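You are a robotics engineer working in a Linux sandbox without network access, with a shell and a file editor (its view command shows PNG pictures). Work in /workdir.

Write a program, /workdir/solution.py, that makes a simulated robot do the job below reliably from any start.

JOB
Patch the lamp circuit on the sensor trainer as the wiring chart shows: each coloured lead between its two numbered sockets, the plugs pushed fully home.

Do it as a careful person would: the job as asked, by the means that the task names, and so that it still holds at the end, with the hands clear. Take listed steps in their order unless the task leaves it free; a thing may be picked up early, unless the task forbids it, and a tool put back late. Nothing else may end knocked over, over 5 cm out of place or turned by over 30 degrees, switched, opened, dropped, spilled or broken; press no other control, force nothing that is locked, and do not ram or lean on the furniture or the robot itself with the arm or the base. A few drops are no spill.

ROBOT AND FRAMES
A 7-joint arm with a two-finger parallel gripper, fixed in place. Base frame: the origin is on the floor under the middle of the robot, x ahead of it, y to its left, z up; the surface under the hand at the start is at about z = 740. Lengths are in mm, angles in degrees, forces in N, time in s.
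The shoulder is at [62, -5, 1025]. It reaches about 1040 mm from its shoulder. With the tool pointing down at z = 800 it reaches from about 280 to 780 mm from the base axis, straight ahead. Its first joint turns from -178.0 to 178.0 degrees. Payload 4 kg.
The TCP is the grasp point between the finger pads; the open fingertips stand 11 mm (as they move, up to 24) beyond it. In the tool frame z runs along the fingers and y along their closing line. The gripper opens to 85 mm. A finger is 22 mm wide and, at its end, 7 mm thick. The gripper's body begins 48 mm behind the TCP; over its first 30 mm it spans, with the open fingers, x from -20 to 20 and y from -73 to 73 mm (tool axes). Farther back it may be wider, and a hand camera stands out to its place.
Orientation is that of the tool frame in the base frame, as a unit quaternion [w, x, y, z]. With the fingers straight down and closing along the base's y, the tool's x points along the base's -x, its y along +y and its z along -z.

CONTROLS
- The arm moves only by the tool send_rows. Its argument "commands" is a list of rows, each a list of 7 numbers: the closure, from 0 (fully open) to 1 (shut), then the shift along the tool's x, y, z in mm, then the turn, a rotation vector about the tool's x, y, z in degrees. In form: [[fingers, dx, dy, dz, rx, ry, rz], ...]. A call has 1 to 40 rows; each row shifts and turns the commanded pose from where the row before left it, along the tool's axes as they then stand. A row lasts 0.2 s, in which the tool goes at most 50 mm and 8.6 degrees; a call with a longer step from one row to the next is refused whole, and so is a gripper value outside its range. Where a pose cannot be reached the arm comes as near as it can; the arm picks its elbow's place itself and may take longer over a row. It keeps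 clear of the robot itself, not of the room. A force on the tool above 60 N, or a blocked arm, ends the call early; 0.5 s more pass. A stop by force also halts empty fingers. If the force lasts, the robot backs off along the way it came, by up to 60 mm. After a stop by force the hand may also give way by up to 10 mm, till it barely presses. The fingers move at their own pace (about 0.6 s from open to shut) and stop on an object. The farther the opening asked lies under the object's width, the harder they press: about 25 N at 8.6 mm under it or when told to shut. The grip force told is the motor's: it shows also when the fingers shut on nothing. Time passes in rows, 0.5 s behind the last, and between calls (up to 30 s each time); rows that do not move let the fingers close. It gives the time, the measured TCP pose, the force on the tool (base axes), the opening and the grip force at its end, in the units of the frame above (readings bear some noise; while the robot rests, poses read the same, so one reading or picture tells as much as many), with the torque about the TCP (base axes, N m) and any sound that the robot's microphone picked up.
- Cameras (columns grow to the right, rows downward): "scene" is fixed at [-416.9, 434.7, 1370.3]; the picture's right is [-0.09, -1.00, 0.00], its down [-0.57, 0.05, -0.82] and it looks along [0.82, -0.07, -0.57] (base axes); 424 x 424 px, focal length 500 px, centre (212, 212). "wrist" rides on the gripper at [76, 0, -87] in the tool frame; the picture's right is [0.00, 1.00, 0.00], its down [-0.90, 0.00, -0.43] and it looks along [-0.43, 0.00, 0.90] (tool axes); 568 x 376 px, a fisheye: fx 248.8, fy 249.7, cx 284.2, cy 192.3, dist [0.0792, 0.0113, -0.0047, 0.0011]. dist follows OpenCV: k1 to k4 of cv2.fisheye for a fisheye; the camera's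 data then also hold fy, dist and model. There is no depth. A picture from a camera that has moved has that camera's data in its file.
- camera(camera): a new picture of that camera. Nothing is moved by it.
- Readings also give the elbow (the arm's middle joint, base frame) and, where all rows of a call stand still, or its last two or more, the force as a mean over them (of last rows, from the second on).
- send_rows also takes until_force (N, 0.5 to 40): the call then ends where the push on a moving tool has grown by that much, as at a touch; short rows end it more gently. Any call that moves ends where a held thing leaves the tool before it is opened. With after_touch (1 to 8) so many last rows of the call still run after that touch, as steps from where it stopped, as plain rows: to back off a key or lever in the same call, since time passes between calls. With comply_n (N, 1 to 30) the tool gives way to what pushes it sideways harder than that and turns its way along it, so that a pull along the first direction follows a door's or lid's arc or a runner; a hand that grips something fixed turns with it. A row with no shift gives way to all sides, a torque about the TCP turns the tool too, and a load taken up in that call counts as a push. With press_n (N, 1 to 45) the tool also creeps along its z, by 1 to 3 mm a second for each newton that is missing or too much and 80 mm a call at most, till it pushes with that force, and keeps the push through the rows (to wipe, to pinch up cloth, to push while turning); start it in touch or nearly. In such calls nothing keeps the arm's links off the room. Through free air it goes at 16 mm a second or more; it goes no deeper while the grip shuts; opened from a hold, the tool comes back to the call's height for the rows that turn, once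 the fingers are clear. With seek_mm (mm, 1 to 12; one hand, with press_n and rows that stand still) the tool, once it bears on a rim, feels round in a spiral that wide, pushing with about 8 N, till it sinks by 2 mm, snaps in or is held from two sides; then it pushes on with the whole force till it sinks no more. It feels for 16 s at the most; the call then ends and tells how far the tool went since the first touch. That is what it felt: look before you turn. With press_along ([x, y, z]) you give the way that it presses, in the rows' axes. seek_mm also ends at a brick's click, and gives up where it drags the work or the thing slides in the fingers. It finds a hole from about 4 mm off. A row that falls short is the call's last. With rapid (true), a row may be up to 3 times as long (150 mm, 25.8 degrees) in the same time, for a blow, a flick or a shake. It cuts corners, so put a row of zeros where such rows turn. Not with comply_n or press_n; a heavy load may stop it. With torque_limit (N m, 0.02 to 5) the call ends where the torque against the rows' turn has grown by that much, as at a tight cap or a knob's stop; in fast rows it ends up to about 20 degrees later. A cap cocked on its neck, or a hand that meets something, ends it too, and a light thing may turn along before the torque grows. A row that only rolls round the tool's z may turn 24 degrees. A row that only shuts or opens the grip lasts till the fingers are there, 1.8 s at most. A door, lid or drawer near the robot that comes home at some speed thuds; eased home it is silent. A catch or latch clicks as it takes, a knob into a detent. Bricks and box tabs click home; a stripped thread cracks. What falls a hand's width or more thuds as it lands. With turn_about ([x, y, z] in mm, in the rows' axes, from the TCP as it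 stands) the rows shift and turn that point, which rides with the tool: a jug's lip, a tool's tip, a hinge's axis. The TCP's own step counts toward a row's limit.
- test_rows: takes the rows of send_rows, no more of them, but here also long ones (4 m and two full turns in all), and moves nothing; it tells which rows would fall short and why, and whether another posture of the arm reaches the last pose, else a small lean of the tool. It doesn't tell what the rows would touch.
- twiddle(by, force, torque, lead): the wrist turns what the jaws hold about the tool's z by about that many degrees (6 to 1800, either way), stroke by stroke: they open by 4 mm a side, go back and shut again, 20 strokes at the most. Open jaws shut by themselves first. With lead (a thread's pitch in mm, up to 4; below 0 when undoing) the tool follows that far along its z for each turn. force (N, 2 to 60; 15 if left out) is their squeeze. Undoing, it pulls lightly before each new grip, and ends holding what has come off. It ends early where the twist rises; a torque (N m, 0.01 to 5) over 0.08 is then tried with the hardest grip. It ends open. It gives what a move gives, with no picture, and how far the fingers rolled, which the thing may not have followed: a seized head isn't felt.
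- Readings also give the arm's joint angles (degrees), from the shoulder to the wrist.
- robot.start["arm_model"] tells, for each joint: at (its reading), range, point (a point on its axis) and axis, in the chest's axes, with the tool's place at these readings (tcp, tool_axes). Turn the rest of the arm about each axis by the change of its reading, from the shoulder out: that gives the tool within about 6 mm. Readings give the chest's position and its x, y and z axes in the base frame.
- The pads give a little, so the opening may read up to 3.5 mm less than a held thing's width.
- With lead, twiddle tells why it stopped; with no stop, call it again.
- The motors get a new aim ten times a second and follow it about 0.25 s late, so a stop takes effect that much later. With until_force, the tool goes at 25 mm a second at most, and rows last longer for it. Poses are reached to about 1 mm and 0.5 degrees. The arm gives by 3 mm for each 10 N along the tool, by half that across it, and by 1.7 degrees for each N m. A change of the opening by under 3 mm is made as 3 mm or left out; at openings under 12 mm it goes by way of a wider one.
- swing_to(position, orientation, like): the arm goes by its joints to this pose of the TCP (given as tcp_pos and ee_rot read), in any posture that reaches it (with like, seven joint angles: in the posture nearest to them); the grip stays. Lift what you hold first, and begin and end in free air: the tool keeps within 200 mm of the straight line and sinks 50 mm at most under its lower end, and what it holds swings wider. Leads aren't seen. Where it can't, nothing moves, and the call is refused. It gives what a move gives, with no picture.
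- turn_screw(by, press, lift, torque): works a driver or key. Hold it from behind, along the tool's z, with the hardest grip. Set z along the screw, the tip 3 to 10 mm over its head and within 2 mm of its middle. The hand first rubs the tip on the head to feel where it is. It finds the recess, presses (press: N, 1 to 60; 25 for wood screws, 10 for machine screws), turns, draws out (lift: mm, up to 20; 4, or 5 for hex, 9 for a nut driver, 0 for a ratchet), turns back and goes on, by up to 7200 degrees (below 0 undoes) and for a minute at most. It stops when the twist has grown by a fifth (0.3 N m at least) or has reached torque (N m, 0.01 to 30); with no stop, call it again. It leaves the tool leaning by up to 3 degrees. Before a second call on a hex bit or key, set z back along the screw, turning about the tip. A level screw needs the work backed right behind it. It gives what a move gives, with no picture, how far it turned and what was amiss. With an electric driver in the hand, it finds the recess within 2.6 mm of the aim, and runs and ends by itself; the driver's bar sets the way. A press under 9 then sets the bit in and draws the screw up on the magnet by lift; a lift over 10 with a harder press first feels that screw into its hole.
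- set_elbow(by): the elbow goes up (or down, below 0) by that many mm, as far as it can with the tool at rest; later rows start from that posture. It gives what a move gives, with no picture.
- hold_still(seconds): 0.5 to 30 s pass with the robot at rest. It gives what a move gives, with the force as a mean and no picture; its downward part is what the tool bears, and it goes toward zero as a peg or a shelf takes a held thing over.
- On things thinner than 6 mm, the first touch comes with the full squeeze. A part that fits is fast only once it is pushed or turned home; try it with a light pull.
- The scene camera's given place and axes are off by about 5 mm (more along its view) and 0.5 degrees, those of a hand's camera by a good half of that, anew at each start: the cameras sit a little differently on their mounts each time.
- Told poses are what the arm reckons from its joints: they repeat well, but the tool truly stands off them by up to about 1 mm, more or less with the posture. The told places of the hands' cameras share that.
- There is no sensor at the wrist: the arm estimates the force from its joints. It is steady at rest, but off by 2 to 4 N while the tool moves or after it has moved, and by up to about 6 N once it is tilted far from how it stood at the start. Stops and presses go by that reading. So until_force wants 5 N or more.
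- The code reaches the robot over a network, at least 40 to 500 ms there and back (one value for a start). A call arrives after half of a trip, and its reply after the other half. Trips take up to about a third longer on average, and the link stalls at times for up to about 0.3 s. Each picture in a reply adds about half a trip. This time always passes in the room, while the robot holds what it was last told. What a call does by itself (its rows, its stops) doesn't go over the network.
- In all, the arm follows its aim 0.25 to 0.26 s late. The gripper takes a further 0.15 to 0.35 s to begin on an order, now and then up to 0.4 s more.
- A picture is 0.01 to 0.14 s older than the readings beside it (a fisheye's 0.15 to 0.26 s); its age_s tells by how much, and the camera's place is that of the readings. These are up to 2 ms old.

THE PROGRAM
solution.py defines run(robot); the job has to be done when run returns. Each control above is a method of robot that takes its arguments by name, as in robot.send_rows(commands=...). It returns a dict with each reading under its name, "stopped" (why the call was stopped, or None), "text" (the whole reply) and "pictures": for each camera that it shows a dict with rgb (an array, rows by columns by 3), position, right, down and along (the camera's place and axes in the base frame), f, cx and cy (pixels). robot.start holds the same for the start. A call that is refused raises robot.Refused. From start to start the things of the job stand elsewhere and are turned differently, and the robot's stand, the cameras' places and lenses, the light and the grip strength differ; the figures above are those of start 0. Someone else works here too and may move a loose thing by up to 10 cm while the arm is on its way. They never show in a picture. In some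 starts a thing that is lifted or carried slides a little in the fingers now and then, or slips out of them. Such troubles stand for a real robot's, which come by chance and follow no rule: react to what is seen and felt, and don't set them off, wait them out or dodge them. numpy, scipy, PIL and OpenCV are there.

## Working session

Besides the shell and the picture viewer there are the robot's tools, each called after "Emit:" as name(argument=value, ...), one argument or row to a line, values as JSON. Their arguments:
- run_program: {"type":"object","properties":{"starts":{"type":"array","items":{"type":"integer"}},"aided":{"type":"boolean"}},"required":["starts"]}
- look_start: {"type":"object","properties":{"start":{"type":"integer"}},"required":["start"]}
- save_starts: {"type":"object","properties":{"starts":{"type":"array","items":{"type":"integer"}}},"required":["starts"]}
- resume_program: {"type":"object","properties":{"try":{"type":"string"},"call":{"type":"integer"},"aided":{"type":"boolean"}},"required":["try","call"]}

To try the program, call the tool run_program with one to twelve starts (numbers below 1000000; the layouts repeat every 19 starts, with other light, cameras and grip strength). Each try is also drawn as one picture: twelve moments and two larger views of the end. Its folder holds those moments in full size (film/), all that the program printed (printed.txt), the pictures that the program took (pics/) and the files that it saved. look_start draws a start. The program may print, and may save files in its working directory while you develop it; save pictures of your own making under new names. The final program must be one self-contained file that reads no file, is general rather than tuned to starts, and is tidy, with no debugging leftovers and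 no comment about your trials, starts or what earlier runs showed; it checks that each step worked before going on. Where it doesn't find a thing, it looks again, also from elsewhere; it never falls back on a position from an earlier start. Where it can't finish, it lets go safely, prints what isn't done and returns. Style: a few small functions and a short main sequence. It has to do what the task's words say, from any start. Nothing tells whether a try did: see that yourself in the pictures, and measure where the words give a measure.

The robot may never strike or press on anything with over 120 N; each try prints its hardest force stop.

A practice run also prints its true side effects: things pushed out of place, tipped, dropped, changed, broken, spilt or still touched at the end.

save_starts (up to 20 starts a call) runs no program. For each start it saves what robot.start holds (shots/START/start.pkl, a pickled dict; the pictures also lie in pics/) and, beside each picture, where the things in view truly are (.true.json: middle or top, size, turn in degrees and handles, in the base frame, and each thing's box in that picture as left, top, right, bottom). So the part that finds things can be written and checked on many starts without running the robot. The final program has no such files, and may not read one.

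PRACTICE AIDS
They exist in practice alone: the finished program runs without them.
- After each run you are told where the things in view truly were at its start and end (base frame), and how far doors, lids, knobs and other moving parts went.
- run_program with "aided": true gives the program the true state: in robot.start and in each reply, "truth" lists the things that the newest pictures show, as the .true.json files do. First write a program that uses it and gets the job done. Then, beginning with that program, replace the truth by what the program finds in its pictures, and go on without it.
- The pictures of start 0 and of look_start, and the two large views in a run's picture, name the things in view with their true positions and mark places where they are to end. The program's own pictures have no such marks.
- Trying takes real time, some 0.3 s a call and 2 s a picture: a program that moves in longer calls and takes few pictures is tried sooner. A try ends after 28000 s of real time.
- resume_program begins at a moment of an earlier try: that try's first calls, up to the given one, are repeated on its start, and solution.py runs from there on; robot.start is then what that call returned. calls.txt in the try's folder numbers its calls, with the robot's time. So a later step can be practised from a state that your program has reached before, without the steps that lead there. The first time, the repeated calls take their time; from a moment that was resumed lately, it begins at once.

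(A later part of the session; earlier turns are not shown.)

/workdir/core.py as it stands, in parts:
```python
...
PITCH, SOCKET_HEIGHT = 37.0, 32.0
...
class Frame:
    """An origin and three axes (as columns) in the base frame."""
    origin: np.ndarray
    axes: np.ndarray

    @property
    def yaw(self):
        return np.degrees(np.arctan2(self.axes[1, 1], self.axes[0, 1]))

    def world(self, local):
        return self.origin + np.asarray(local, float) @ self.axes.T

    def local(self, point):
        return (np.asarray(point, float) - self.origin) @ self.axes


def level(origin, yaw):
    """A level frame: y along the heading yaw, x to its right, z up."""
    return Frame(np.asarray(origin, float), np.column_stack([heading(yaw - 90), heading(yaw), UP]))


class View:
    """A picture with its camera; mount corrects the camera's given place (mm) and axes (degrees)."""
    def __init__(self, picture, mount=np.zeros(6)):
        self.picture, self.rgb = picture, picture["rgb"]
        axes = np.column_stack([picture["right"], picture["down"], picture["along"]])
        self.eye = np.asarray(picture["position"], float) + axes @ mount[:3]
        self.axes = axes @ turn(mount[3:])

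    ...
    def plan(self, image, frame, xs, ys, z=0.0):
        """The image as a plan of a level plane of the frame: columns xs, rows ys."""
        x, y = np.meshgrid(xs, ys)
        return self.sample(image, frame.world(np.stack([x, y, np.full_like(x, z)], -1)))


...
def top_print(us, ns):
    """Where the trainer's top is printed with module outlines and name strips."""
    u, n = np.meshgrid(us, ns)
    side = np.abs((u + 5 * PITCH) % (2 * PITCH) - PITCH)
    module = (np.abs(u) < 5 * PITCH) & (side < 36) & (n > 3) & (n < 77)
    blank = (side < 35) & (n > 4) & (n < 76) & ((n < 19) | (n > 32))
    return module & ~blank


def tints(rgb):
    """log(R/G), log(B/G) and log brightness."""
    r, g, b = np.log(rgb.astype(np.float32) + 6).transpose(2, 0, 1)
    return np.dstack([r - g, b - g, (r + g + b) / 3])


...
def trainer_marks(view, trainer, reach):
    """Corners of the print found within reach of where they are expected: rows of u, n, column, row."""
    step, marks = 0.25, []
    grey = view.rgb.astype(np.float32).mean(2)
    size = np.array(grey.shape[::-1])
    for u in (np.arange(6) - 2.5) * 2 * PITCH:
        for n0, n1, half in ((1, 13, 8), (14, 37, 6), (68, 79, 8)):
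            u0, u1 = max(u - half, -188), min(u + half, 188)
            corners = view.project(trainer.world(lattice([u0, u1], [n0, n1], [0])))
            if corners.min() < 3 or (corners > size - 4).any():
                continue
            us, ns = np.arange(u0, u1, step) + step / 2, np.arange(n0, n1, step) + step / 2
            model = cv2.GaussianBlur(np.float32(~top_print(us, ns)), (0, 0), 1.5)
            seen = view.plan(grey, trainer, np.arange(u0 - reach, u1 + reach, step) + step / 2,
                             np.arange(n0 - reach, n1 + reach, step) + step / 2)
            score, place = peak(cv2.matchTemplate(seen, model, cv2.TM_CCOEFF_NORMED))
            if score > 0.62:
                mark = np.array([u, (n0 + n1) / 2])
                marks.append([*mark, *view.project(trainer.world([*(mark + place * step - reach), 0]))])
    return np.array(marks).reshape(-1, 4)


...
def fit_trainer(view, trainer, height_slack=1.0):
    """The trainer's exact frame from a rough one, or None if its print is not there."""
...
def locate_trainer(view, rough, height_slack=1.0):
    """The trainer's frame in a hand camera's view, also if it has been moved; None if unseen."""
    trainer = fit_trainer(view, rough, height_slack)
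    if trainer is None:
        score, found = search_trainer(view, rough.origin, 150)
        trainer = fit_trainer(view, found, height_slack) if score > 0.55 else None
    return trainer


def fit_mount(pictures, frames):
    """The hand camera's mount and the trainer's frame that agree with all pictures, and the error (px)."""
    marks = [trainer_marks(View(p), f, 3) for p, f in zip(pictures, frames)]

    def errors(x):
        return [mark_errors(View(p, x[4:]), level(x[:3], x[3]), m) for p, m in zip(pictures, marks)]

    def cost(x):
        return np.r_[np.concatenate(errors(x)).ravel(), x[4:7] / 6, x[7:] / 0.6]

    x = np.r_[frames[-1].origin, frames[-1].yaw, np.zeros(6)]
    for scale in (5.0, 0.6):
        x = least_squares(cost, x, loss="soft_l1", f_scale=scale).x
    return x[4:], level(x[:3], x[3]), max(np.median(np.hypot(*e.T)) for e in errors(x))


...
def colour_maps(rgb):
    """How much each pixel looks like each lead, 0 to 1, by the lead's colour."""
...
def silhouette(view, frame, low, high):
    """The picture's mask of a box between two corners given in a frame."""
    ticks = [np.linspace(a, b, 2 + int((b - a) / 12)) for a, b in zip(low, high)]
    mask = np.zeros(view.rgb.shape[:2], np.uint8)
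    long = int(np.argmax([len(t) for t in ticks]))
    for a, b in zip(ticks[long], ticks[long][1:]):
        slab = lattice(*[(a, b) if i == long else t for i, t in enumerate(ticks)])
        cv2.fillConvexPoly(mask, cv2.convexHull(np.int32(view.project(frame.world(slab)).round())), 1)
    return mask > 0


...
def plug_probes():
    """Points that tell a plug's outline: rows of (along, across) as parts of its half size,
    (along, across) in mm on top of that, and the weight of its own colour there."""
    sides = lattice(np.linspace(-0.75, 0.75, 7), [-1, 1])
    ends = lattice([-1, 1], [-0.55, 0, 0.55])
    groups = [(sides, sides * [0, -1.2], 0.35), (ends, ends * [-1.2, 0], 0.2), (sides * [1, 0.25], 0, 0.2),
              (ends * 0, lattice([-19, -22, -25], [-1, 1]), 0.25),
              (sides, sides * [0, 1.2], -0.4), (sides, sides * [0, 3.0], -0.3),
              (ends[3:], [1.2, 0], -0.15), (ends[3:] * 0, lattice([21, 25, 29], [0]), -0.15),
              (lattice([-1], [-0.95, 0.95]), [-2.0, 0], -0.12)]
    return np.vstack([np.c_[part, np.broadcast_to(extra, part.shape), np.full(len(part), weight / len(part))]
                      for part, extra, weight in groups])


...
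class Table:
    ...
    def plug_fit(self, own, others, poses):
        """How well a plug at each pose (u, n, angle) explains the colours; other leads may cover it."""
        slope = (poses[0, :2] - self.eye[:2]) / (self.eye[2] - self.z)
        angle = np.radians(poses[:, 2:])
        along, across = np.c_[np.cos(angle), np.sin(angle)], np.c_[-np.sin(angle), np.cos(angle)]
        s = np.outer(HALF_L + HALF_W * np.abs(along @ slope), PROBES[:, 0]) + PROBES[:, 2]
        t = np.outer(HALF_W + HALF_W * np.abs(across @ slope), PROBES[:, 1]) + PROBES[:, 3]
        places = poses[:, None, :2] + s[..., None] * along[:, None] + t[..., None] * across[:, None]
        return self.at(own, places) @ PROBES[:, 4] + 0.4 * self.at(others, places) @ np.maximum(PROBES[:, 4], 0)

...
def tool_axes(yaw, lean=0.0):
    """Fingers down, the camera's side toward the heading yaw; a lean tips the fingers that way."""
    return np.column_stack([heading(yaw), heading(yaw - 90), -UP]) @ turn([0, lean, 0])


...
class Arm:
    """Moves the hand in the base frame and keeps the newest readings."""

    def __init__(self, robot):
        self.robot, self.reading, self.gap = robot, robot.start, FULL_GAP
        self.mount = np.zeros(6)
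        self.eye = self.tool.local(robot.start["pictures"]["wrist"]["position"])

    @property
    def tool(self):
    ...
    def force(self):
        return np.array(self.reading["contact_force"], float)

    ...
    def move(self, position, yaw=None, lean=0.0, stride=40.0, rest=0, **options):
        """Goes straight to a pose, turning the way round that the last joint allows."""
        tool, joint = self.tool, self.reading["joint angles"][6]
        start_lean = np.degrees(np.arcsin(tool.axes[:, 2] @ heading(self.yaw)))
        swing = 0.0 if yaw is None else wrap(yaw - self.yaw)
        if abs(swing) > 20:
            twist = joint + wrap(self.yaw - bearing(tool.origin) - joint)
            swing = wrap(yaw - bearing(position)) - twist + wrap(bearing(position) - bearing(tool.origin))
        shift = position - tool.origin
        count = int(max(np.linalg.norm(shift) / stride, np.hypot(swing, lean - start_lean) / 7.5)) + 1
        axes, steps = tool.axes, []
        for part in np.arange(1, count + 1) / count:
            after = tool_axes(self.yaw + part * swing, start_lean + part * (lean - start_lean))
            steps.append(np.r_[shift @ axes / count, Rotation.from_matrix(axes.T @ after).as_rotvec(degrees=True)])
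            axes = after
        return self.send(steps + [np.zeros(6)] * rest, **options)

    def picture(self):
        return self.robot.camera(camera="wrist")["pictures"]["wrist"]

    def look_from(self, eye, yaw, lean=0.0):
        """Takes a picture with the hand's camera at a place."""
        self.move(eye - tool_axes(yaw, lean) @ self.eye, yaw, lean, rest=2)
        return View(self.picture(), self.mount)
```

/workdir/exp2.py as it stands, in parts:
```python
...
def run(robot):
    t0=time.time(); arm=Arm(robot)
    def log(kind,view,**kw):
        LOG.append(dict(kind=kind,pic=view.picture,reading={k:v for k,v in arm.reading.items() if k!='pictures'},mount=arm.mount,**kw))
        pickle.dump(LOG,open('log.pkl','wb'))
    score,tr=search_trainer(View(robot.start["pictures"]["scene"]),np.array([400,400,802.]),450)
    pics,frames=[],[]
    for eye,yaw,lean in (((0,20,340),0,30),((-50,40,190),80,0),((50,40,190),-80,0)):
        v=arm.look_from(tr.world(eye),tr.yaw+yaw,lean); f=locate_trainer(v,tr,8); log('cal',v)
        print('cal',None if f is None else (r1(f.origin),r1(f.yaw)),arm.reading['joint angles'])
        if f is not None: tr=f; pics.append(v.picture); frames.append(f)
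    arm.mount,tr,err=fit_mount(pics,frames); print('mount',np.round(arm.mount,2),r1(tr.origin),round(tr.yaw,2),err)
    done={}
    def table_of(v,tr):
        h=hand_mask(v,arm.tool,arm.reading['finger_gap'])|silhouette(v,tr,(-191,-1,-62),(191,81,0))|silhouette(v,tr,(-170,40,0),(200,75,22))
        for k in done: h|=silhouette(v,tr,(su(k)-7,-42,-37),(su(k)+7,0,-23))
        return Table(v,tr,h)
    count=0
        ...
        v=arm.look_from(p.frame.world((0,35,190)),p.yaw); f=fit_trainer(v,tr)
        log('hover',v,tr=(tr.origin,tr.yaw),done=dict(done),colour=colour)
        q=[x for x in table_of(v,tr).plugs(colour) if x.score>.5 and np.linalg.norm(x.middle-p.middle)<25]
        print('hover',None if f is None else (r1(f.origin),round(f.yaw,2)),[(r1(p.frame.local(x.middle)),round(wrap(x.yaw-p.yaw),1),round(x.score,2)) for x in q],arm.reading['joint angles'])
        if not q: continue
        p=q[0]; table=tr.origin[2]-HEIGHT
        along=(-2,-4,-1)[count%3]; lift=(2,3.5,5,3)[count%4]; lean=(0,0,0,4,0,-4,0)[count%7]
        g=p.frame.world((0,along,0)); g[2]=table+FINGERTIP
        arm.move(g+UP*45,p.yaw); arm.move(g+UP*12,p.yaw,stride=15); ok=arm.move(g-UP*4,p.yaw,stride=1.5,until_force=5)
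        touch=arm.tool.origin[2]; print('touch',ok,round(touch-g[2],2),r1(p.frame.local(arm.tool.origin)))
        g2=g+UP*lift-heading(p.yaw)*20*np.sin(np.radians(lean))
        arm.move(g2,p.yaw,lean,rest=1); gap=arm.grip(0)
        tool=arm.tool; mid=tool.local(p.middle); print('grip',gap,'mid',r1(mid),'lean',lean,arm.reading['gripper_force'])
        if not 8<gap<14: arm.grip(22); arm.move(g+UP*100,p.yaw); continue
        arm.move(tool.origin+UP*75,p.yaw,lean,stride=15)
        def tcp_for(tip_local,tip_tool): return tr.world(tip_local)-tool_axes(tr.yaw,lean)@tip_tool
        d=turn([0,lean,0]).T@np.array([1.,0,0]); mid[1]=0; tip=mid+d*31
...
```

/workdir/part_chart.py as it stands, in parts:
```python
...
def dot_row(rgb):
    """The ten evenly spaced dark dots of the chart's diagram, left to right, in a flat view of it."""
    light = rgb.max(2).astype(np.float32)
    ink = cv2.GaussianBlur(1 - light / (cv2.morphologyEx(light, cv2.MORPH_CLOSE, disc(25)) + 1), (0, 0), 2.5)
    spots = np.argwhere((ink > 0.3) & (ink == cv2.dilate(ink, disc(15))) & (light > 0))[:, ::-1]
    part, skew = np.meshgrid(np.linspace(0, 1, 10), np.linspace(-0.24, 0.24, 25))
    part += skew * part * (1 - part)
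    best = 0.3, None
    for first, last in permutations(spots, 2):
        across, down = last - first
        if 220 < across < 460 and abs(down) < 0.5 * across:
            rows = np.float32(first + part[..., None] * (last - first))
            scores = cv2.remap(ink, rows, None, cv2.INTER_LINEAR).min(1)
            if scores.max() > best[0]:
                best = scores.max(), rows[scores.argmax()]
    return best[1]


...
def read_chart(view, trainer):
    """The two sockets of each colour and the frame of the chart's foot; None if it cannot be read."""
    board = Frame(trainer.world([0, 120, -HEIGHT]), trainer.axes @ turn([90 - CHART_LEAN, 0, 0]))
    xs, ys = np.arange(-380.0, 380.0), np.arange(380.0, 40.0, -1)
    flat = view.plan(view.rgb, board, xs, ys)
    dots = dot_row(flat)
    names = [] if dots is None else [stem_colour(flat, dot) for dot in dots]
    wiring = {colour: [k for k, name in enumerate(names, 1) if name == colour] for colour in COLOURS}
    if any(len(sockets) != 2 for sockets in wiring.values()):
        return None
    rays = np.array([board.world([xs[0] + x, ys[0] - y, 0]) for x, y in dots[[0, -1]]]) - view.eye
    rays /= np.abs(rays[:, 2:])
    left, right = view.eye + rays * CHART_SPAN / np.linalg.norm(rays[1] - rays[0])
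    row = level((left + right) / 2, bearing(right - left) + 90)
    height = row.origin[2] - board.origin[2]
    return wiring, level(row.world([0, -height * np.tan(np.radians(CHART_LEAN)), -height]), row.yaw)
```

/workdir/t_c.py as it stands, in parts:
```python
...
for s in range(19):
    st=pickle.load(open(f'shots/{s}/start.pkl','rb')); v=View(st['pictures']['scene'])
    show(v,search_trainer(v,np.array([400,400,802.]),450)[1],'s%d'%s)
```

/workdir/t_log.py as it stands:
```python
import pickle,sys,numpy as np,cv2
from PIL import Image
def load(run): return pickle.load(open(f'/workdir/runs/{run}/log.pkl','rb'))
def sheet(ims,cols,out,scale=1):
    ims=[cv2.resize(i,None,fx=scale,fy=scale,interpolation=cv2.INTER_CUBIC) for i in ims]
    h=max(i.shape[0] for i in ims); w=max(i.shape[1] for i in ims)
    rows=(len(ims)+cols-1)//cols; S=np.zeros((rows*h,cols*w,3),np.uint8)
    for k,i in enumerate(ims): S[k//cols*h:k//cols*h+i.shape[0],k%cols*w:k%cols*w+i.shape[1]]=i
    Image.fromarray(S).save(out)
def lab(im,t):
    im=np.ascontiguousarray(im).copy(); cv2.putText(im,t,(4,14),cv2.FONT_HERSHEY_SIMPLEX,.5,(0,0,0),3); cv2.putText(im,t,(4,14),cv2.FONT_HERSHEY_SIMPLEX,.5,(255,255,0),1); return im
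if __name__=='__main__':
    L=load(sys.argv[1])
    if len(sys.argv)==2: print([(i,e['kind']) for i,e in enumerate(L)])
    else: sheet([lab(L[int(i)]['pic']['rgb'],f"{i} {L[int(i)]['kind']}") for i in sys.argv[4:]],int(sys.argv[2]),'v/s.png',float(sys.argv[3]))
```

```bash
cd /workdir && cat > t_e.py <<'EOF'
from t_log import *
from core import *
ims=[]
def su(k): return (k-5.5)*PITCH
def seat(view,tr,own,k):
    ns=np.arange(-46,0,.25)
    us=su(k)+np.r_[-4.2,-3.6,3.6,4.2]
    top=view.plan(own,tr,us,ns,-24.5)
    prof=np.minimum(top[:,:2].mean(1),top[:,2:].mean(1))
    gain=np.cumsum((prof-.5)[::-1][40:])
    return ns[::-1][40:][gain.argmax()], view.plan(own,tr,su(k)+np.arange(-3,3.1),np.arange(-27,-8.),-24.5).mean()
for r in ('004_start9','004_start2','004_start5'):
    L=load(r)
    S=[e for e in L if e['kind']=='survey']
    if r[-1]=='5': S=S[:2]
    for e in S:
        v=View(e['pic'],e['mount']); tr=level(*e['tr']); M=colour_maps(v.rgb)
        print(r[4:],' '.join('%d:%.1f/%.1f'%(k,*seat(v,tr,M[c],k)) for k,c in sorted(e['done'].items())))
    ims.append(v.plan(v.rgb,tr,np.arange(-200,200,.3),np.arange(10,-60,-.3),-24.5))
    ims.append(v.plan(np.uint8(255*np.dstack([M['red']+M['purple']+M['black'],M['green']+M['black'],M['blue']+M['purple']+M['black']]).clip(0,1)),tr,np.arange(-200,200,.3),np.arange(10,-60,-.3),-24.5))
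sheet(ims,1,'v/s.png')
EOF
python3 t_e.py
```

```text
start9 
start9 2:-24.5/1.0
start9 2:-15.5/1.0
start9 1:-10.2/1.0 2:-15.5/1.0
start9 1:-10.2/1.0 2:-39.2/1.0 3:-27.2/1.0
start9 1:-10.2/1.0 2:-39.8/1.0 3:-26.8/1.0 4:-34.8/1.0
start9 1:-10.2/1.0 2:-39.0/1.0 3:-25.0/1.0 4:-34.0/1.0 8:-27.5/1.0
start9 1:-10.2/1.0 2:-16.8/1.0 3:-28.0/1.0 4:-33.8/1.0 5:-29.0/1.0 8:-27.8/1.0
start9 1:-10.2/1.0 2:-39.2/1.0 3:-28.0/1.0 4:-34.0/1.0 5:-29.2/1.0 8:-28.0/1.0 9:-28.2/1.0
start9 1:-10.2/1.0 2:-39.0/1.0 3:-27.8/1.0 4:-34.0/1.0 5:-29.0/1.0 7:-28.5/1.0 8:-28.0/1.0 9:-27.8/1.0
start9 1:-10.2/0.9 2:-27.5/1.0 3:-25.8/1.0 4:-31.0/1.0 5:-25.0/1.0 7:-25.2/1.0 8:-23.2/1.0 9:-11.5/1.0 10:-10.2/0.9
start2 
start2 2:-24.5/1.0
start2 2:-11.8/0.7 6:-30.0/0.9
start2 1:-10.2/1.0 2:-14.0/0.6 6:-29.5/0.9
start2 1:-10.2/1.0 2:-12.8/0.5 3:-27.5/1.0 6:-29.5/1.0
start2 1:-10.2/1.0 2:-13.0/0.5 3:-27.5/1.0 4:-30.2/1.0 6:-29.5/1.0
start2 1:-17.0/1.0 2:-10.2/0.6 3:-27.8/1.0 4:-29.5/1.0 6:-30.0/1.0 8:-28.8/1.0
start2 1:-10.2/1.0 2:-13.2/0.7 3:-27.2/1.0 4:-30.2/1.0 5:-29.8/1.0 6:-29.8/1.0 8:-28.2/1.0
start2 1:-16.0/1.0 2:-11.2/0.7 3:-28.0/1.0 4:-30.0/1.0 5:-29.5/1.0 6:-29.8/1.0 8:-28.5/1.0 9:-28.2/1.0
start2 1:-10.2/1.0 2:-12.5/0.8 3:-28.2/1.0 4:-30.0/1.0 5:-29.2/1.0 6:-29.8/1.0 7:-29.0/1.0 8:-28.0/1.0 9:-28.0/1.0
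start2 1:-10.2/0.7 2:-10.2/0.5 3:-10.2/0.8 4:-10.2/0.8 5:-10.2/0.7 6:-11.8/0.9 7:-15.2/0.9 8:-20.0/1.0 9:-16.2/0.9 10:-10.2/0.0
start5 
start5 2:-27.5/1.0
```

View /workdir/v/s.png

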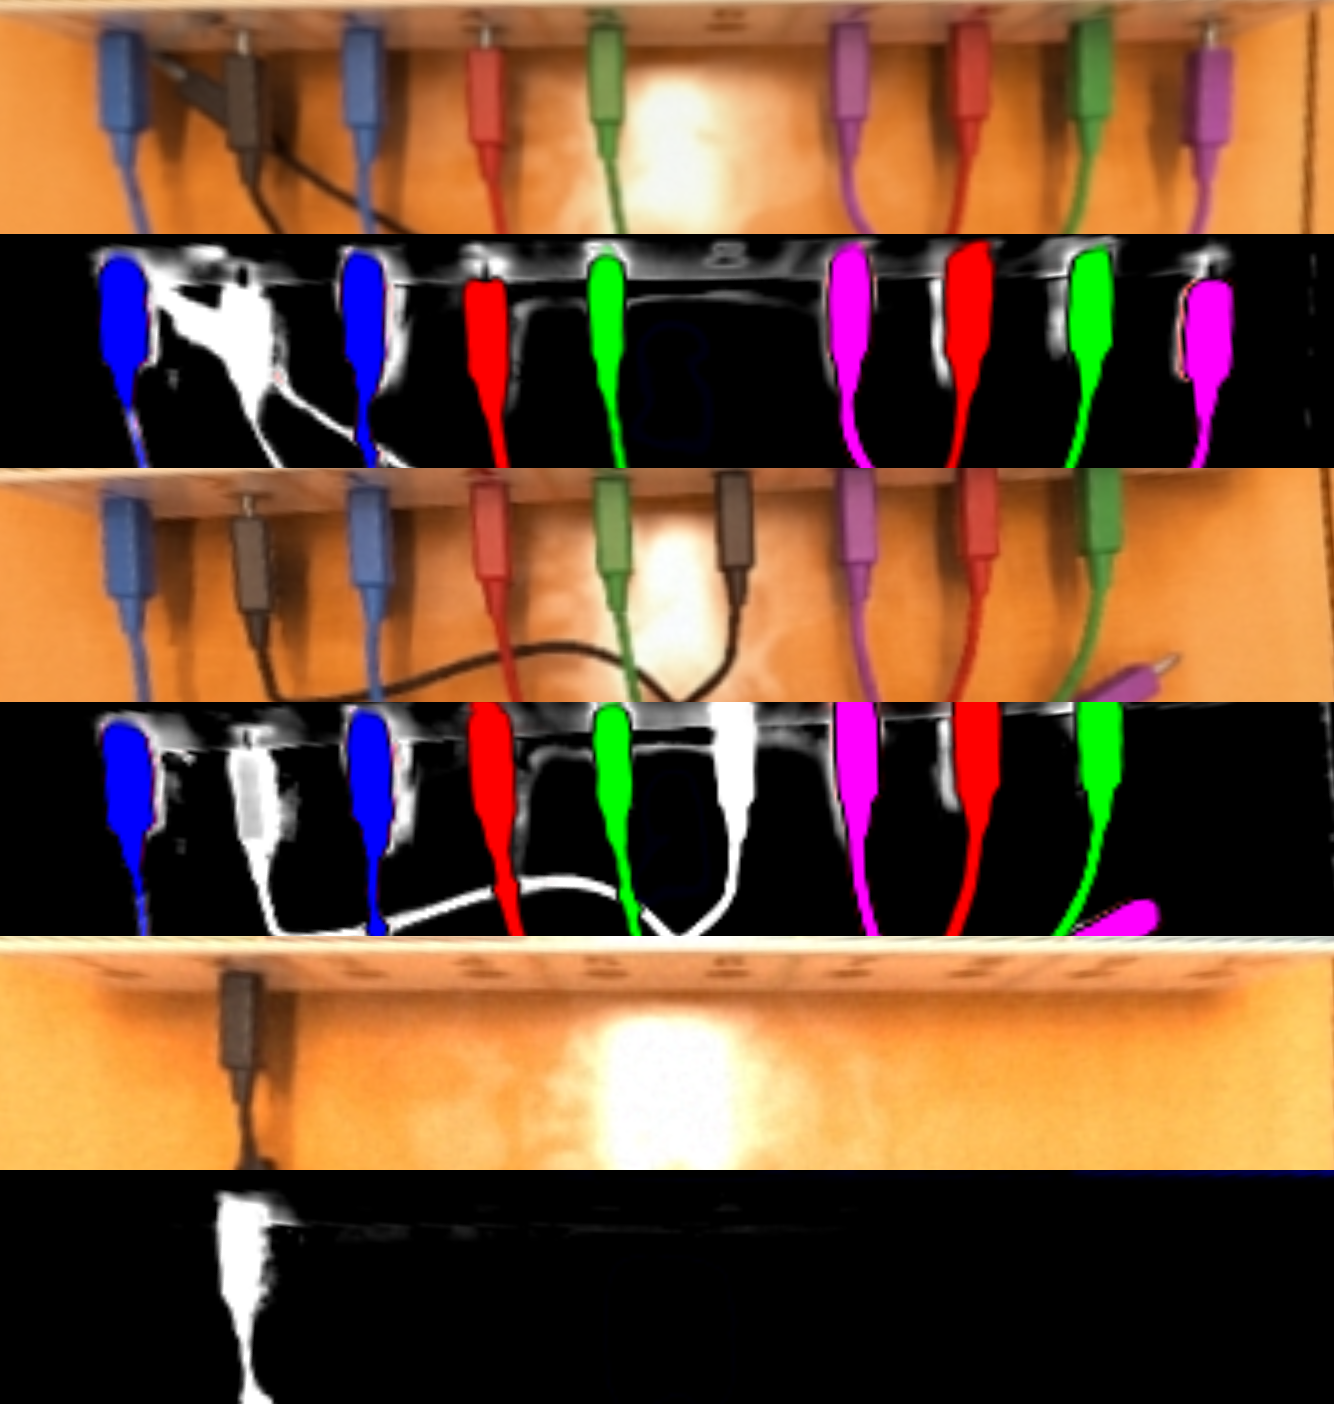

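```bash
cd /workdir && cat > t_e.py <<'EOF'
from t_log import *
from core import *
def su(k): return (k-5.5)*PITCH
def seat(view,tr,own,k):
    return [view.plan(own,tr,su(k)+np.arange(-1,1.1,.5),np.arange(a,b,.25),-24.5).mean() for a,b in ((-3,-1),(-27,-8))]
for r in ('004_start9','004_start2','004_start5'):
    L=load(r)
    S=[e for e in L if e['kind']=='survey']
    if r[-1]=='5': S=S[:2]
    for e in S[1::2]+S[-1:]:
        v=View(e['pic'],e['mount']); tr=fit_trainer(v,level(*e['tr'])); M=colour_maps(v.rgb)
        print(r[4:],' '.join('%d:%.2f/%.1f'%(k,*seat(v,tr,M[c],k)) for k,c in sorted(e['done'].items())))
# loop shapes
L=load('004_start2'); e=L[30]; v=View(e['pic'],e['mount']); tr=level(*e['tr'])
im=v.plan(v.rgb,tr,np.arange(-350,350,.6),np.arange(90,-280,-.6),-50).copy()
for a,b in ((1,3),(4,8),(5,9)):
    d=su(b)-su(a); t=np.linspace(0,np.pi,40); u=(su(a)+su(b))/2+d/2*np.sign(np.cos(t))*np.abs(np.cos(t))**.8; n=-42-(150-.28*d)*np.sin(t)
    for x,y in zip(u,n): cv2.circle(im,(int((x+350)/.6),int((90-y)/.6)),1,(255,255,255),-1)
Image.fromarray(im).save('v/s.png')
EOF
python3 t_e.py
```

```text
start9 2:0.55/1.0
start9 1:0.99/1.0 2:0.30/1.0
start9 1:1.00/1.0 2:0.33/1.0 3:1.00/1.0 4:0.00/1.0
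start9 1:0.99/1.0 2:0.30/1.0 3:1.00/1.0 4:0.00/1.0 5:1.00/1.0 8:1.00/1.0
start9 1:1.00/1.0 2:0.36/1.0 3:1.00/1.0 4:0.00/1.0 5:1.00/1.0 7:1.00/1.0 8:1.00/1.0 9:1.00/1.0
start9 1:0.99/1.0 2:0.52/1.0 3:1.00/1.0 4:0.00/1.0 5:0.99/1.0 7:1.00/1.0 8:1.00/1.0 9:1.00/1.0 10:0.00/0.9
start2 2:0.60/1.0
start2 1:1.00/1.0 2:0.60/0.5 6:1.00/0.9
start2 1:1.00/1.0 2:0.45/0.5 3:1.00/1.0 4:1.00/1.0 6:1.00/1.0
start2 1:1.00/1.0 2:0.39/0.6 3:1.00/1.0 4:1.00/1.0 5:1.00/1.0 6:1.00/1.0 8:1.00/1.0
start2 1:1.00/1.0 2:0.46/0.8 3:1.00/1.0 4:1.00/1.0 5:0.96/1.0 6:1.00/1.0 7:1.00/1.0 8:1.00/1.0 9:1.00/1.0
start2 1:1.00/1.0 2:0.66/0.9 3:1.00/1.0 4:1.00/1.0 5:1.00/1.0 6:1.00/1.0 7:1.00/1.0 8:1.00/1.0 9:1.00/1.0 10:0.00/0.0
start5 2:1.00/1.0
start5 2:1.00/1.0
```

View /workdir/v/s.png

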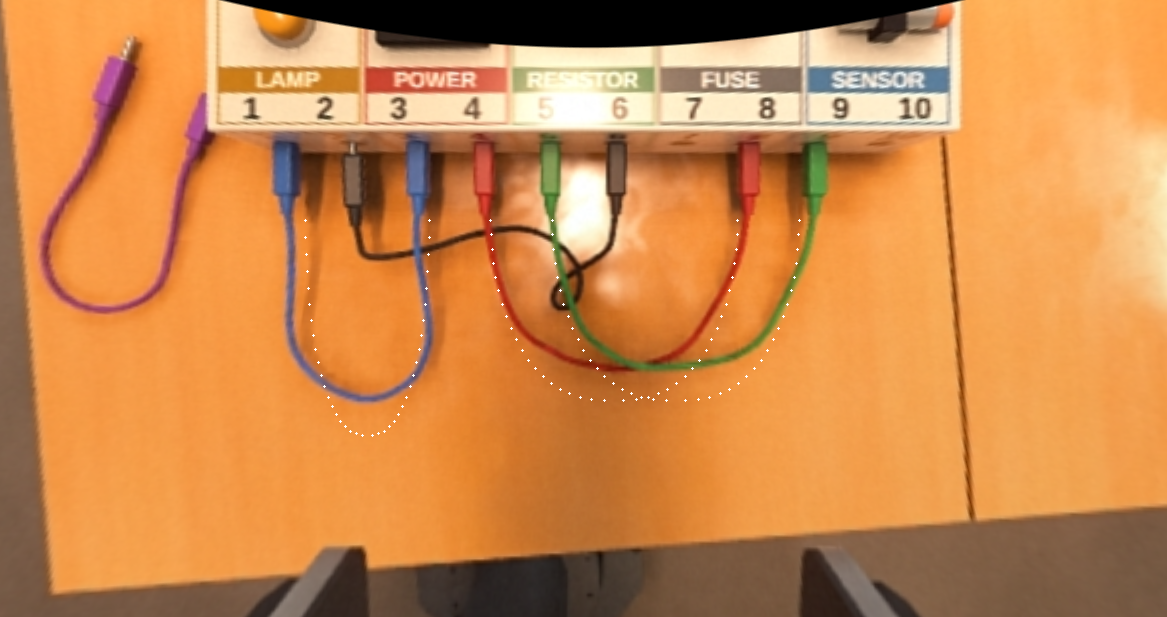

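```bash
cd /workdir && cat > main.py <<'EOF'
"""Patches the sensor trainer's lamp circuit as the wiring chart shows."""
from collections import Counter
from contextlib import suppress
from dataclasses import dataclass, field
from itertools import combinations, permutations

import cv2
import numpy as np
from scipy.optimize import least_squares
from scipy.spatial.transform import Rotation

# Lengths are in mm, angles in degrees, forces in N.
UP = np.array([0.0, 0.0, 1.0])
COLOURS = ("red", "purple", "green", "black", "blue")

# The trainer. Its frame: origin at the middle of the top's front edge,
# u to the right along the front, n from the front to the back, z up.
LENGTH, DEPTH, HEIGHT = 380.0, 80.0, 62.0
PITCH, SOCKET_Z = 37.0, -30.0
STRIP_COLOURS = ((200, 140, 40), (205, 55, 50), (70, 140, 75), (125, 120, 120), (70, 115, 185))
# The chart: its lean, the length of its row of dots, its half width and the tints of its inks.
CHART_LEAN, CHART_SPAN, CHART_HALF = 20.0, 315.0, 200.0
INK_TINTS = {"red": (1.0, -0.2), "purple": (1.0, 1.1), "green": (-0.7, -0.65), "black": (0.15, -0.15),
             "blue": (-0.35, 0.65)}
# A plug: half width and half length of its body, length of its pin, how far it stands out of a socket.
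HALF_W, HALF_L, PIN, STICK_OUT = 5.5, 15.0, 16.0, 42.0
# A lead: how far from a plugged end the other may lie without being dragged, and how long it hangs.
SLACK, HANG = 200.0, 300.0
# The robot.
SHOULDER, ARM_REACH, WRIST = np.array([60.0, 0.0, 1025.0]), 712.0, 310.0
WORKPLACE = np.array([400.0, 400.0, 740.0 + HEIGHT])
FINGERTIP, FULL_GAP, NARROW_GAP = 24.0, 85.5, 18.0
GRIP_BACK, GUARD, STIFFNESS = 4.0, 9.0, 2.0


class Trouble(Exception):
    """A step did not work."""


# ------------------------------------------------------------------- geometry

def heading(yaw):
    return np.array([np.cos(np.radians(yaw)), np.sin(np.radians(yaw)), 0.0])


def bearing(vector):
    return np.degrees(np.arctan2(vector[1], vector[0]))


def wrap(angle):
    return (angle + 180.0) % 360.0 - 180.0


def turn(vector):
    return Rotation.from_rotvec(vector, degrees=True).as_matrix()


def distance(a, b):
    return np.linalg.norm(np.subtract(a, b), axis=-1)


def ramp(x, low, high):
    return np.clip((x - low) / (high - low), 0.0, 1.0)


def lattice(*axes):
    return np.stack(np.meshgrid(*axes, indexing="ij"), -1).reshape(-1, len(axes))


def disc(size):
    return cv2.getStructuringElement(cv2.MORPH_ELLIPSE, (size, size))


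def socket_u(socket):
    return (socket - 5.5) * PITCH


@dataclass
class Frame:
    """An origin and three axes (as columns) in the base frame."""
    origin: np.ndarray
    axes: np.ndarray

    @property
    def yaw(self):
        return bearing(self.axes[:, 1])

    def world(self, local):
        return self.origin + np.asarray(local, float) @ self.axes.T

    def local(self, point):
        return (np.asarray(point, float) - self.origin) @ self.axes

    def grid(self, xs, ys, z=0.0):
        """Points of the frame's plane z: columns xs, rows ys."""
        x, y = np.meshgrid(xs, ys)
        return self.world(np.stack([x, y, np.full(x.shape, z)], -1))


def level(origin, yaw):
    """A level frame: y along the heading yaw, x to its right, z up."""
    return Frame(np.asarray(origin, float), np.column_stack([heading(yaw - 90), heading(yaw), UP]))


class View:
    """A picture with its camera; mount corrects the camera's given place and axes."""

    def __init__(self, picture, mount=(0.0,) * 6):
        self.picture, self.rgb = picture, picture["rgb"]
        axes = np.column_stack([picture["right"], picture["down"], picture["along"]])
        self.eye = np.asarray(picture["position"], float) + axes @ mount[:3]
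        self.axes = axes @ turn(mount[3:])

    def project(self, points):
        pic = self.picture
        x, y, z = np.moveaxis((np.asarray(points, float) - self.eye) @ self.axes, -1, 0)
        if pic.get("model") == "fisheye":
            radius = np.hypot(x, y) + 1e-9
            angle = np.minimum(np.arctan2(radius, z), 1.5)
            scale = angle * np.polyval([*pic["dist"][::-1], 1.0], angle ** 2) / radius
        else:
            scale = 1.0 / np.maximum(z, 1e-3)
        return np.stack([pic["cx"] + pic["f"] * x * scale,
                         pic["cy"] + pic.get("fy", pic["f"]) * y * scale], -1)

    def plan(self, image, frame, xs, ys, z=0.0):
        """An image of this view as a plan of the frame's plane z: columns xs, rows ys."""
        return cv2.remap(image, self.project(frame.grid(xs, ys, z)).astype(np.float32), None, cv2.INTER_LINEAR)


def tints(rgb):
    """log(R/G), log(B/G) and log brightness."""
    r, g, b = np.log(rgb.astype(np.float32) + 6).transpose(2, 0, 1)
    return np.dstack([r - g, b - g, (r + g + b) / 3])


# --------------------------------------------------------- seeing the trainer

def search_trainer(view, near, span):
    """The trainer's rough frame within span of a point, by its row of coloured strips; None if unseen."""
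    step, white, weights = 4.0, 230.0, np.float32([1, 1, 0.3])
    us, ns = np.arange(-188, 189, step), np.arange(6, 44, step)
    model = np.full((len(ns), len(us), 3), white, np.float32)
    strips = np.array(STRIP_COLOURS)[np.clip((us + 5 * PITCH) // (2 * PITCH), 0, 4).astype(int)]
    model[(ns > 19) & (ns < 32)] = 0.8 * strips + 0.2 * white
    model = tints(cv2.GaussianBlur(model, (0, 0), 1.0)) * weights
    grid = np.arange(-span - 200, span + 200, step)
    plan = tints(view.plan(view.rgb, level(near, 90.0), grid, grid)) * weights
    plan += np.random.default_rng(0).normal(0, 0.03, plan.shape).astype(np.float32)  # no flat areas to match
    middle, best = float(-grid[0] / step), (0.5, None)
    for yaw in np.arange(0.0, 360.0, 3.0):
        turned = cv2.warpAffine(plan, cv2.getRotationMatrix2D((middle, middle), yaw - 90, 1), plan.shape[:2],
                                borderMode=cv2.BORDER_REPLICATE)
        _, score, _, (x, y) = cv2.minMaxLoc(cv2.matchTemplate(turned, model, cv2.TM_CCOEFF_NORMED))
        if score > best[0]:
            best = score, level(level(near, yaw).world([grid[x] - us[0], grid[y] - ns[0], 0]), yaw)
    return best[1]


def top_print(us, ns):
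    """Where the trainer's top is printed with module outlines and name strips."""
    u, n = np.meshgrid(us, ns)
    side = np.abs((u + 5 * PITCH) % (2 * PITCH) - PITCH)
    module = (np.abs(u) < 5 * PITCH) & (side < 36) & (n > 3) & (n < 77)
    blank = (side < 35) & (n > 4) & (n < 76) & ((n < 19) | (n > 32))
    return module & ~blank


def peak(scores):
    """Height and sub-pixel place (column, row) of a score map's peak; height 0 at the map's rim."""
    _, top, _, (x, y) = cv2.minMaxLoc(scores)
    if not (0 < x < scores.shape[1] - 1 and 0 < y < scores.shape[0] - 1):
        return 0.0, None
    before, after = scores[[y, y - 1], [x - 1, x]], scores[[y, y + 1], [x + 1, x]]
    return top, np.array([x, y]) + 0.5 * (before - after) / (before + after - 2 * top - 1e-9)


def trainer_marks(view, trainer, reach):
    """Corners of the print found within reach of where they are expected: rows of u, n, column, row."""
    step, marks = 0.25, []
    grey = view.rgb.astype(np.float32).mean(2)
    size = np.array(grey.shape[::-1])
    for u in (np.arange(6) - 2.5) * 2 * PITCH:
        for n0, n1, half in ((1, 13, 8), (14, 37, 6), (68, 79, 8)):
            u0, u1 = max(u - half, -188), min(u + half, 188)
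            corners = view.project(trainer.grid([u0, u1], [n0, n1]))
            if corners.min() < 3 or (corners > size - 4).any():
                continue
            us, ns = np.arange(u0, u1, step) + step / 2, np.arange(n0, n1, step) + step / 2
            model = cv2.GaussianBlur(np.float32(~top_print(us, ns)), (0, 0), 1.5)
            seen = view.plan(grey, trainer, np.arange(u0 - reach, u1 + reach, step) + step / 2,
                             np.arange(n0 - reach, n1 + reach, step) + step / 2)
            score, place = peak(cv2.matchTemplate(seen, model, cv2.TM_CCOEFF_NORMED))
            if score > 0.62:
                mark = np.array([u, (n0 + n1) / 2])
                marks.append([*mark, *view.project(trainer.world([*(mark + place * step - reach), 0]))])
    return np.array(marks).reshape(-1, 4)


def mark_errors(view, trainer, marks):
    return view.project(trainer.world(np.c_[marks[:, :2], np.zeros(len(marks))])) - marks[:, 2:]


def fit_trainer(view, trainer, height_slack=1.0):
    """The trainer's exact frame from a rough one; None if its print is not there."""
    height = trainer.origin[2]
    for reach in (10, 3):
        marks = trainer_marks(view, trainer, reach)
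        if len(marks) < 4:
            return None

        def errors(x):
            return np.r_[mark_errors(view, level(x[:3], x[3]), marks).ravel(), 0.3 * (x[2] - height) / height_slack]

        x = np.r_[trainer.origin, trainer.yaw]
        for scale in (3.0, 0.6):
            x = least_squares(errors, x, loss="cauchy", f_scale=scale).x
        trainer = level(x[:3], x[3])
    good = marks[np.hypot(*mark_errors(view, trainer, marks).T) < 1.5]
    return trainer if len(good) >= 4 and np.ptp(good[:, 0]) > PITCH else None


def locate_trainer(view, former, height_slack=1.0):
    """The trainer's frame in a hand camera's view, also if it has been moved; None if unseen."""
    near = fit_trainer(view, former, height_slack)
    if near and distance(near.origin[:2], former.origin[:2]) < 5:
        return near
    rough = search_trainer(view, former.origin, 150)
    return rough and fit_trainer(view, rough, height_slack) or near


def fit_mount(pictures, frames):
    """The hand camera's mount and the trainer's frame that agree with all pictures, and the error (px)."""
    marks = [trainer_marks(View(p), f, 3) for p, f in zip(pictures, frames)]

    def errors(x):
        return [mark_errors(View(p, x[4:]), level(x[:3], x[3]), m) for p, m in zip(pictures, marks)]

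    def cost(x):
        return np.r_[np.concatenate(errors(x)).ravel(), x[4:7] / 6, x[7:] / 0.6]

    x = np.r_[frames[-1].origin, frames[-1].yaw, np.zeros(6)]
    for scale in (5.0, 0.6):
        x = least_squares(cost, x, loss="soft_l1", f_scale=scale).x
    return x[4:], level(x[:3], x[3]), max(np.median(np.hypot(*e.T)) for e in errors(x))


# ---------------------------------------------------------- reading the chart

def dot_row(rgb):
    """The ten evenly spaced dark dots of the chart's diagram, left to right, in a flat view of it."""
    light = rgb.max(2).astype(np.float32)
    ink = cv2.GaussianBlur(1 - light / (cv2.morphologyEx(light, cv2.MORPH_CLOSE, disc(25)) + 1), (0, 0), 2.5)
    spots = np.argwhere((ink > 0.3) & (ink == cv2.dilate(ink, disc(15))) & (light > 0))[:, ::-1]
    part, skew = np.meshgrid(np.linspace(0, 1, 10), np.linspace(-0.24, 0.24, 25))
    part += skew * part * (1 - part)
    best = 0.3, []
    for first, last in permutations(spots, 2):
        across, down = last - first
        if 220 < across < 460 and abs(down) < 0.5 * across:
            rows = np.float32(first + part[..., None] * (last - first))
            scores = cv2.remap(ink, rows, None, cv2.INTER_LINEAR).min(1)
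            if scores.max() > best[0]:
                best = scores.max(), rows[scores.argmax()]
    return best[1]


def stem_colour(rgb, dot):
    """The colour of the line that runs down from a dot."""
    patch = cv2.getRectSubPix(rgb, (21, 7), (float(dot[0]), float(dot[1]) + 12))
    across = tints(np.median(patch, axis=0)[None])[0]
    tint = across[5:-5][across[5:-5, 2].argmin()] - across[across[:, 2].argmax()]
    return min(INK_TINTS, key=lambda colour: distance(tint[:2] / max(-tint[2], 0.05), INK_TINTS[colour]))


def read_chart(view, trainer):
    """The two sockets of each colour and the frame of the chart's foot; None if it cannot be read."""
    board = Frame(trainer.world([0, 120, -HEIGHT]), trainer.axes @ turn([90 - CHART_LEAN, 0, 0]))
    xs, ys = np.arange(-380.0, 380.0), np.arange(380.0, 40.0, -1)
    flat = view.plan(view.rgb, board, xs, ys)
    dots = dot_row(flat)
    names = [stem_colour(flat, dot) for dot in dots]
    wiring = {colour: [k for k, name in enumerate(names, 1) if name == colour] for colour in COLOURS}
    if any(len(sockets) != 2 for sockets in wiring.values()):
        return None
    rays = np.array([board.world([xs[0] + x, ys[0] - y, 0]) for x, y in dots[[0, -1]]]) - view.eye
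    rays /= np.abs(rays[:, 2:])
    left, right = view.eye + rays * CHART_SPAN / distance(*rays)
    row = level((left + right) / 2, bearing(right - left) + 90)
    height = row.origin[2] - board.origin[2]
    return wiring, level(row.world([0, -height * np.tan(np.radians(CHART_LEAN)), -height]), row.yaw)


# ----------------------------------------------------------- seeing the leads

def colour_maps(rgb):
    """How much each pixel looks like each lead, and like the wooden table, 0 to 1."""
    smooth = cv2.GaussianBlur(rgb.astype(np.float32), (0, 0), 0.6)
    a, b, _ = tints(smooth).transpose(2, 0, 1)
    light = smooth.max(2)
    purple = ramp(b, -0.12, 0.12) * ramp(a, 0.25, 0.45)
    green = ramp(a + 0.3 * b, -0.05, -0.3) * ramp(a, 0.25, 0.05) * ramp(b, -0.2, -0.35) * ramp(light, 235, 215)
    blue = ramp(b - a, -0.3, 0.1) * ramp(a, 0.35, 0.2) * ramp(b, -0.15, 0.05) * ramp(smooth.min(2), 235, 205)
    red = ramp(a + 0.6 * b, 0.25, 0.55) * ramp(a, 0.45, 0.65) * (1 - cv2.dilate(np.maximum(purple, blue), disc(3)))
    wide, narrow = (light / (cv2.morphologyEx(light, cv2.MORPH_CLOSE, disc(size)) + 1) for size in (41, 11))
    black = np.maximum(ramp(wide, 0.75, 0.5) * ramp(b, -0.8, -0.55), ramp(narrow, 0.68, 0.48))
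    black *= 1 - cv2.dilate(np.maximum.reduce([red, purple, green, blue]), disc(3))
    wood = np.maximum(ramp(b, -0.33, -0.43), ramp(light, 238, 248))
    return {"red": red, "purple": purple, "green": green, "black": black, "blue": blue, "wood": wood}


def silhouette(view, frame, low, high):
    """The picture's mask of a box between two corners given in a frame."""
    ticks = [np.linspace(a, b, 2 + int((b - a) / 12)) for a, b in zip(low, high)]
    mask = np.zeros(view.rgb.shape[:2], np.uint8)
    long = int(np.argmax([len(t) for t in ticks]))
    for a, b in zip(ticks[long], ticks[long][1:]):
        slab = lattice(*[(a, b) if i == long else t for i, t in enumerate(ticks)])
        cv2.fillConvexPoly(mask, cv2.convexHull(np.int32(view.project(frame.world(slab)).round())), 1)
    return mask > 0


def hand_mask(view, tool, gap):
    """Where the hand, or the dark corners of the fisheye, fill the picture."""
    tip, side = FINGERTIP - 13 * (gap / FULL_GAP) ** 2, gap / 2
    rows, columns = np.indices(view.rgb.shape[:2])
    mask = np.hypot(columns - view.picture["cx"], rows - view.picture["cy"]) > 1.17 * view.picture["f"]
    for half, inner, outer, back, front in ((12.5, -1, 10, 40, -1.5), (15, -1, 20, 50, 15), (20, -1, 32, 65, 38),
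                                            (20, 10, 48, 80, 50), (20, 20, 66, 92, 64)):
        for sign in (-1, 1):
            near, far = sorted([sign * (side + inner), sign * (side + outer)])
            mask |= silhouette(view, tool, (-half, near, tip - back), (half, far, tip - front))
    return mask | (rows > 0.9 * len(rows))


@dataclass(eq=False)
class Plug:
    """A loose plug: a frame at the middle of its body with y along the pin, and how sure the find is."""
    colour: str
    frame: Frame
    score: float


def plug_probes():
    """Points that tell a plug's outline: rows of (along, across) as parts of its half size,
    (along, across) in mm on top of that, and the weight of its own colour there."""
    sides = lattice(np.linspace(-0.75, 0.75, 7), [-1, 1])
    ends = lattice([-1, 1], [-0.55, 0, 0.55])
    groups = [(sides, sides * [0, -1.2], 0.35), (ends, ends * [-1.2, 0], 0.2), (sides * [1, 0.25], 0, 0.2),
              (ends * 0, lattice([-19, -22, -25], [-1, 1]), 0.25),
              (sides, sides * [0, 1.2], -0.4), (sides, sides * [0, 3.0], -0.3),
              (ends[3:], [1.2, 0], -0.15), (ends[3:] * 0, lattice([21, 25, 29], [0]), -0.15),
              (lattice([-1], [-0.95, 0.95]), [-2.0, 0], -0.12)]
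    return np.vstack([np.c_[part, np.broadcast_to(extra, part.shape), np.full(len(part), weight / len(part))]
                      for part, extra, weight in groups])


PROBES = plug_probes()


class Table:
    """A plan of the leads in a hand camera's view, in the trainer's frame, at a lying plug's axis."""
    STEP, LEFT, FRONT, Z = 0.8, -480.0, -380.0, HALF_W - HEIGHT

    def __init__(self, view, job):
        self.trainer, self.eye = job.trainer, job.trainer.local(view.eye)
        self.us, self.ns = np.arange(self.LEFT, -self.LEFT, self.STEP), np.arange(self.FRONT, 140, self.STEP)
        hidden = (hand_mask(view, job.arm.tool, job.arm.opening)
                  | silhouette(view, self.trainer, (-LENGTH / 2 - 1, -1, -HEIGHT), (LENGTH / 2 + 1, DEPTH + 1, 0))
                  | silhouette(view, self.trainer, (-170, 40, 0), (200, 75, 22)))
        self.solid = np.outer(np.abs(self.ns - DEPTH / 2) < DEPTH / 2, np.abs(self.us) < LENGTH / 2)
        for u in map(socket_u, job.plugged):
            hidden |= silhouette(view, self.trainer, (u - 7, -STICK_OUT, SOCKET_Z - 7), (u + 7, 0, SOCKET_Z + 7))
            self.solid |= np.outer((self.ns > -STICK_OUT) & (self.ns < 0), np.abs(self.us - u) < HALF_W)
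        maps = colour_maps(view.rgb)
        stack = np.dstack([maps[name] * ~hidden for name in (*COLOURS, "wood")]).astype(np.float32)
        *plans, self.wood = map(np.ascontiguousarray,
                                view.plan(stack, self.trainer, self.us, self.ns, self.Z).transpose(2, 0, 1))
        self.leads = dict(zip(COLOURS, plans))

    def place(self, point):
        return self.trainer.local(point)[..., :2]

    def cell(self, places):
        return np.float32((places - np.array([self.LEFT, self.FRONT])) / self.STEP)

    def at(self, plan, places):
        """A plan's values at places (u, n)."""
        cells = self.cell(places)
        rows = cells.reshape((1,) * (3 - cells.ndim) + cells.shape)
        return cv2.remap(np.float32(plan), rows, None, cv2.INTER_LINEAR).reshape(cells.shape[:-1])

    def share(self, plan, frame, half_width, back, front):
        """A plan's mean over a strip along a frame's y."""
        points = frame.grid(np.arange(-half_width, half_width + 0.1), np.arange(back, front + 0.1))
        return float(self.at(plan, self.place(points)).mean())

    def others(self, colour):
        return np.maximum.reduce([plan for c, plan in self.leads.items() if c != colour])

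    def clearance(self, colour=None):
        """A plan of the distance to the trainer, the table's edge and the leads but for one colour."""
        beyond = cv2.morphologyEx(np.uint8(self.wood < 0.5), cv2.MORPH_OPEN, disc(29))
        leads = cv2.morphologyEx(np.uint8(self.others(colour) > 0.5), cv2.MORPH_OPEN, disc(3))
        return cv2.distanceTransform(1 - (beyond | leads | self.solid), cv2.DIST_L2, 5) * self.STEP

    def plug_fit(self, own, others, poses):
        """How well a plug at each pose (u, n, angle) explains the colours; other leads may cover it."""
        slope = (poses[0, :2] - self.eye[:2]) / (self.eye[2] - self.Z)
        angle = np.radians(poses[:, 2:])
        along, across = np.c_[np.cos(angle), np.sin(angle)], np.c_[-np.sin(angle), np.cos(angle)]
        s = np.outer(HALF_L + HALF_W * np.abs(along @ slope), PROBES[:, 0]) + PROBES[:, 2]
        t = np.outer(HALF_W + HALF_W * np.abs(across @ slope), PROBES[:, 1]) + PROBES[:, 3]
        places = poses[:, None, :2] + s[..., None] * along[:, None] + t[..., None] * across[:, None]
        return self.at(own, places) @ PROBES[:, 4] + 0.4 * self.at(others, places) @ np.maximum(PROBES[:, 4], 0)

    def plugs(self, colour):
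        """The loose plugs of a colour that may lie in view, the surest first."""
        own, others = self.leads[colour], self.others(colour)
        thick = cv2.GaussianBlur(own, (0, 0), 3.0 / self.STEP) - cv2.GaussianBlur(own, (0, 0), 14.0 / self.STEP)
        seeds = np.argwhere((thick > 0.33) & (thick == cv2.dilate(thick, np.ones((15, 15)))))
        found = []
        for row, column in sorted(seeds, key=lambda s: -thick[tuple(s)])[:20]:
            s, t, angle = lattice(np.arange(-14, 15, 2.0), [-2.0, 0.0, 2.0], np.arange(0, 360, 8.0)).T
            cos, sin = np.cos(np.radians(angle)), np.sin(np.radians(angle))
            poses = np.c_[self.us[column] + s * cos - t * sin, self.ns[row] + s * sin + t * cos, angle]
            for size in (1.0, 0.4, 0.15):
                best = poses[np.argmax(self.plug_fit(own, others, poses))]
                poses = best + size * lattice(*[np.arange(-3.0, 4.0)] * 3) * [0.7, 0.7, 2.5]
            frame = level(self.trainer.world([*best[:2], self.Z]), self.trainer.yaw - 90 + best[2])
            found.append(Plug(colour, frame, float(self.plug_fit(own, others, best[None])[0])))
        return distinct(found)

    def cable(self, plug):
        """Frames along a plug's cable, 4 mm apart and facing the plug, as far as it can be followed."""
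        course = [level(plug.frame.world([0, -22, 0]), plug.frame.yaw)]
        while len(course) < 22:
            ways = [level(course[-1].origin, course[-1].yaw + bend) for bend in sorted(range(-24, 25, 4), key=abs)]
            fits = [self.share(self.leads[plug.colour], way, 1, -13, -3) for way in ways]
            if max(fits) < 0.3:
                break
            way = ways[int(np.argmax(np.round(fits, 2)))]
            course.append(level(way.world([0, -4, 0]), way.yaw))
        return course

    def clutter(self, plug, cable):
        """A plan of all that is not this plug or the first stretch of its cable."""
        own = np.zeros(self.wood.shape, np.uint8)
        lines = (([plug.frame.world([0, y, 0]) for y in (-12, 11)], 17), ([f.origin for f in cable], 10),
                 ([plug.frame.world([0, y, 0]) for y in (-22, 30)], 10))
        for points, width in lines:
            cv2.polylines(own, [np.int32(self.cell(self.place(points)).round())], False, 1, int(width / self.STEP))
        return np.maximum(ramp(self.others(None), 0.35, 0.65) * (1 - own), self.solid)


def distinct(plugs):
    """The likely finds, the surest first, each plug only once."""
    kept = []
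    for plug in sorted(plugs, key=lambda p: -p.score):
        if plug.score > 0.35 and not any((np.abs(k.frame.local(plug.frame.origin)[:2]) < [9, 28]).all() for k in kept):
            kept.append(plug)
    return kept


def rise(profile, places):
    """Where a profile rises most steeply."""
    return places[np.gradient(cv2.GaussianBlur(profile[None], (0, 0), 4)[0]).argmax()]


def plug_in_hand(view, tool, colour, z):
    """The middle of the held plug in the tool's frame, given its z; its pin must point forward."""
    light, own = np.log(view.rgb[..., :2].astype(np.float32).sum(2) + 10), colour_maps(view.rgb)[colour]
    xs, ys = np.arange(11, 32, 0.1), np.arange(-9, 9.01, 0.1)
    front = rise(view.plan(light, tool, xs, ys[np.abs(np.abs(ys) - 3.6) < 0.8], z + 5).mean(0), xs)
    across = view.plan(light, tool, np.arange(front - 4, front - 1.5, 0.1), ys, z + 2).mean(1)
    left, right = rise(-across[ys < -3], ys[ys < -3]), rise(across[ys > 3], ys[ys > 3])
    body = view.plan(own, tool, np.arange(front - 9, front - 2), np.arange(-3, 4), z - 5).mean()
    tail = view.plan(own, tool, np.arange(front + 3, front + 9), np.arange(-1, 2), z).mean()
    if body < 0.5 or tail > 0.75:
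        raise Trouble(f"no {colour} plug is seen pin first in the fingers")
    return np.array([front - HALF_L, (left + right) / 2 if 9.5 < right - left < 11.5 else 0.0, z])


def plug_in_socket(view, trainer, own, socket):
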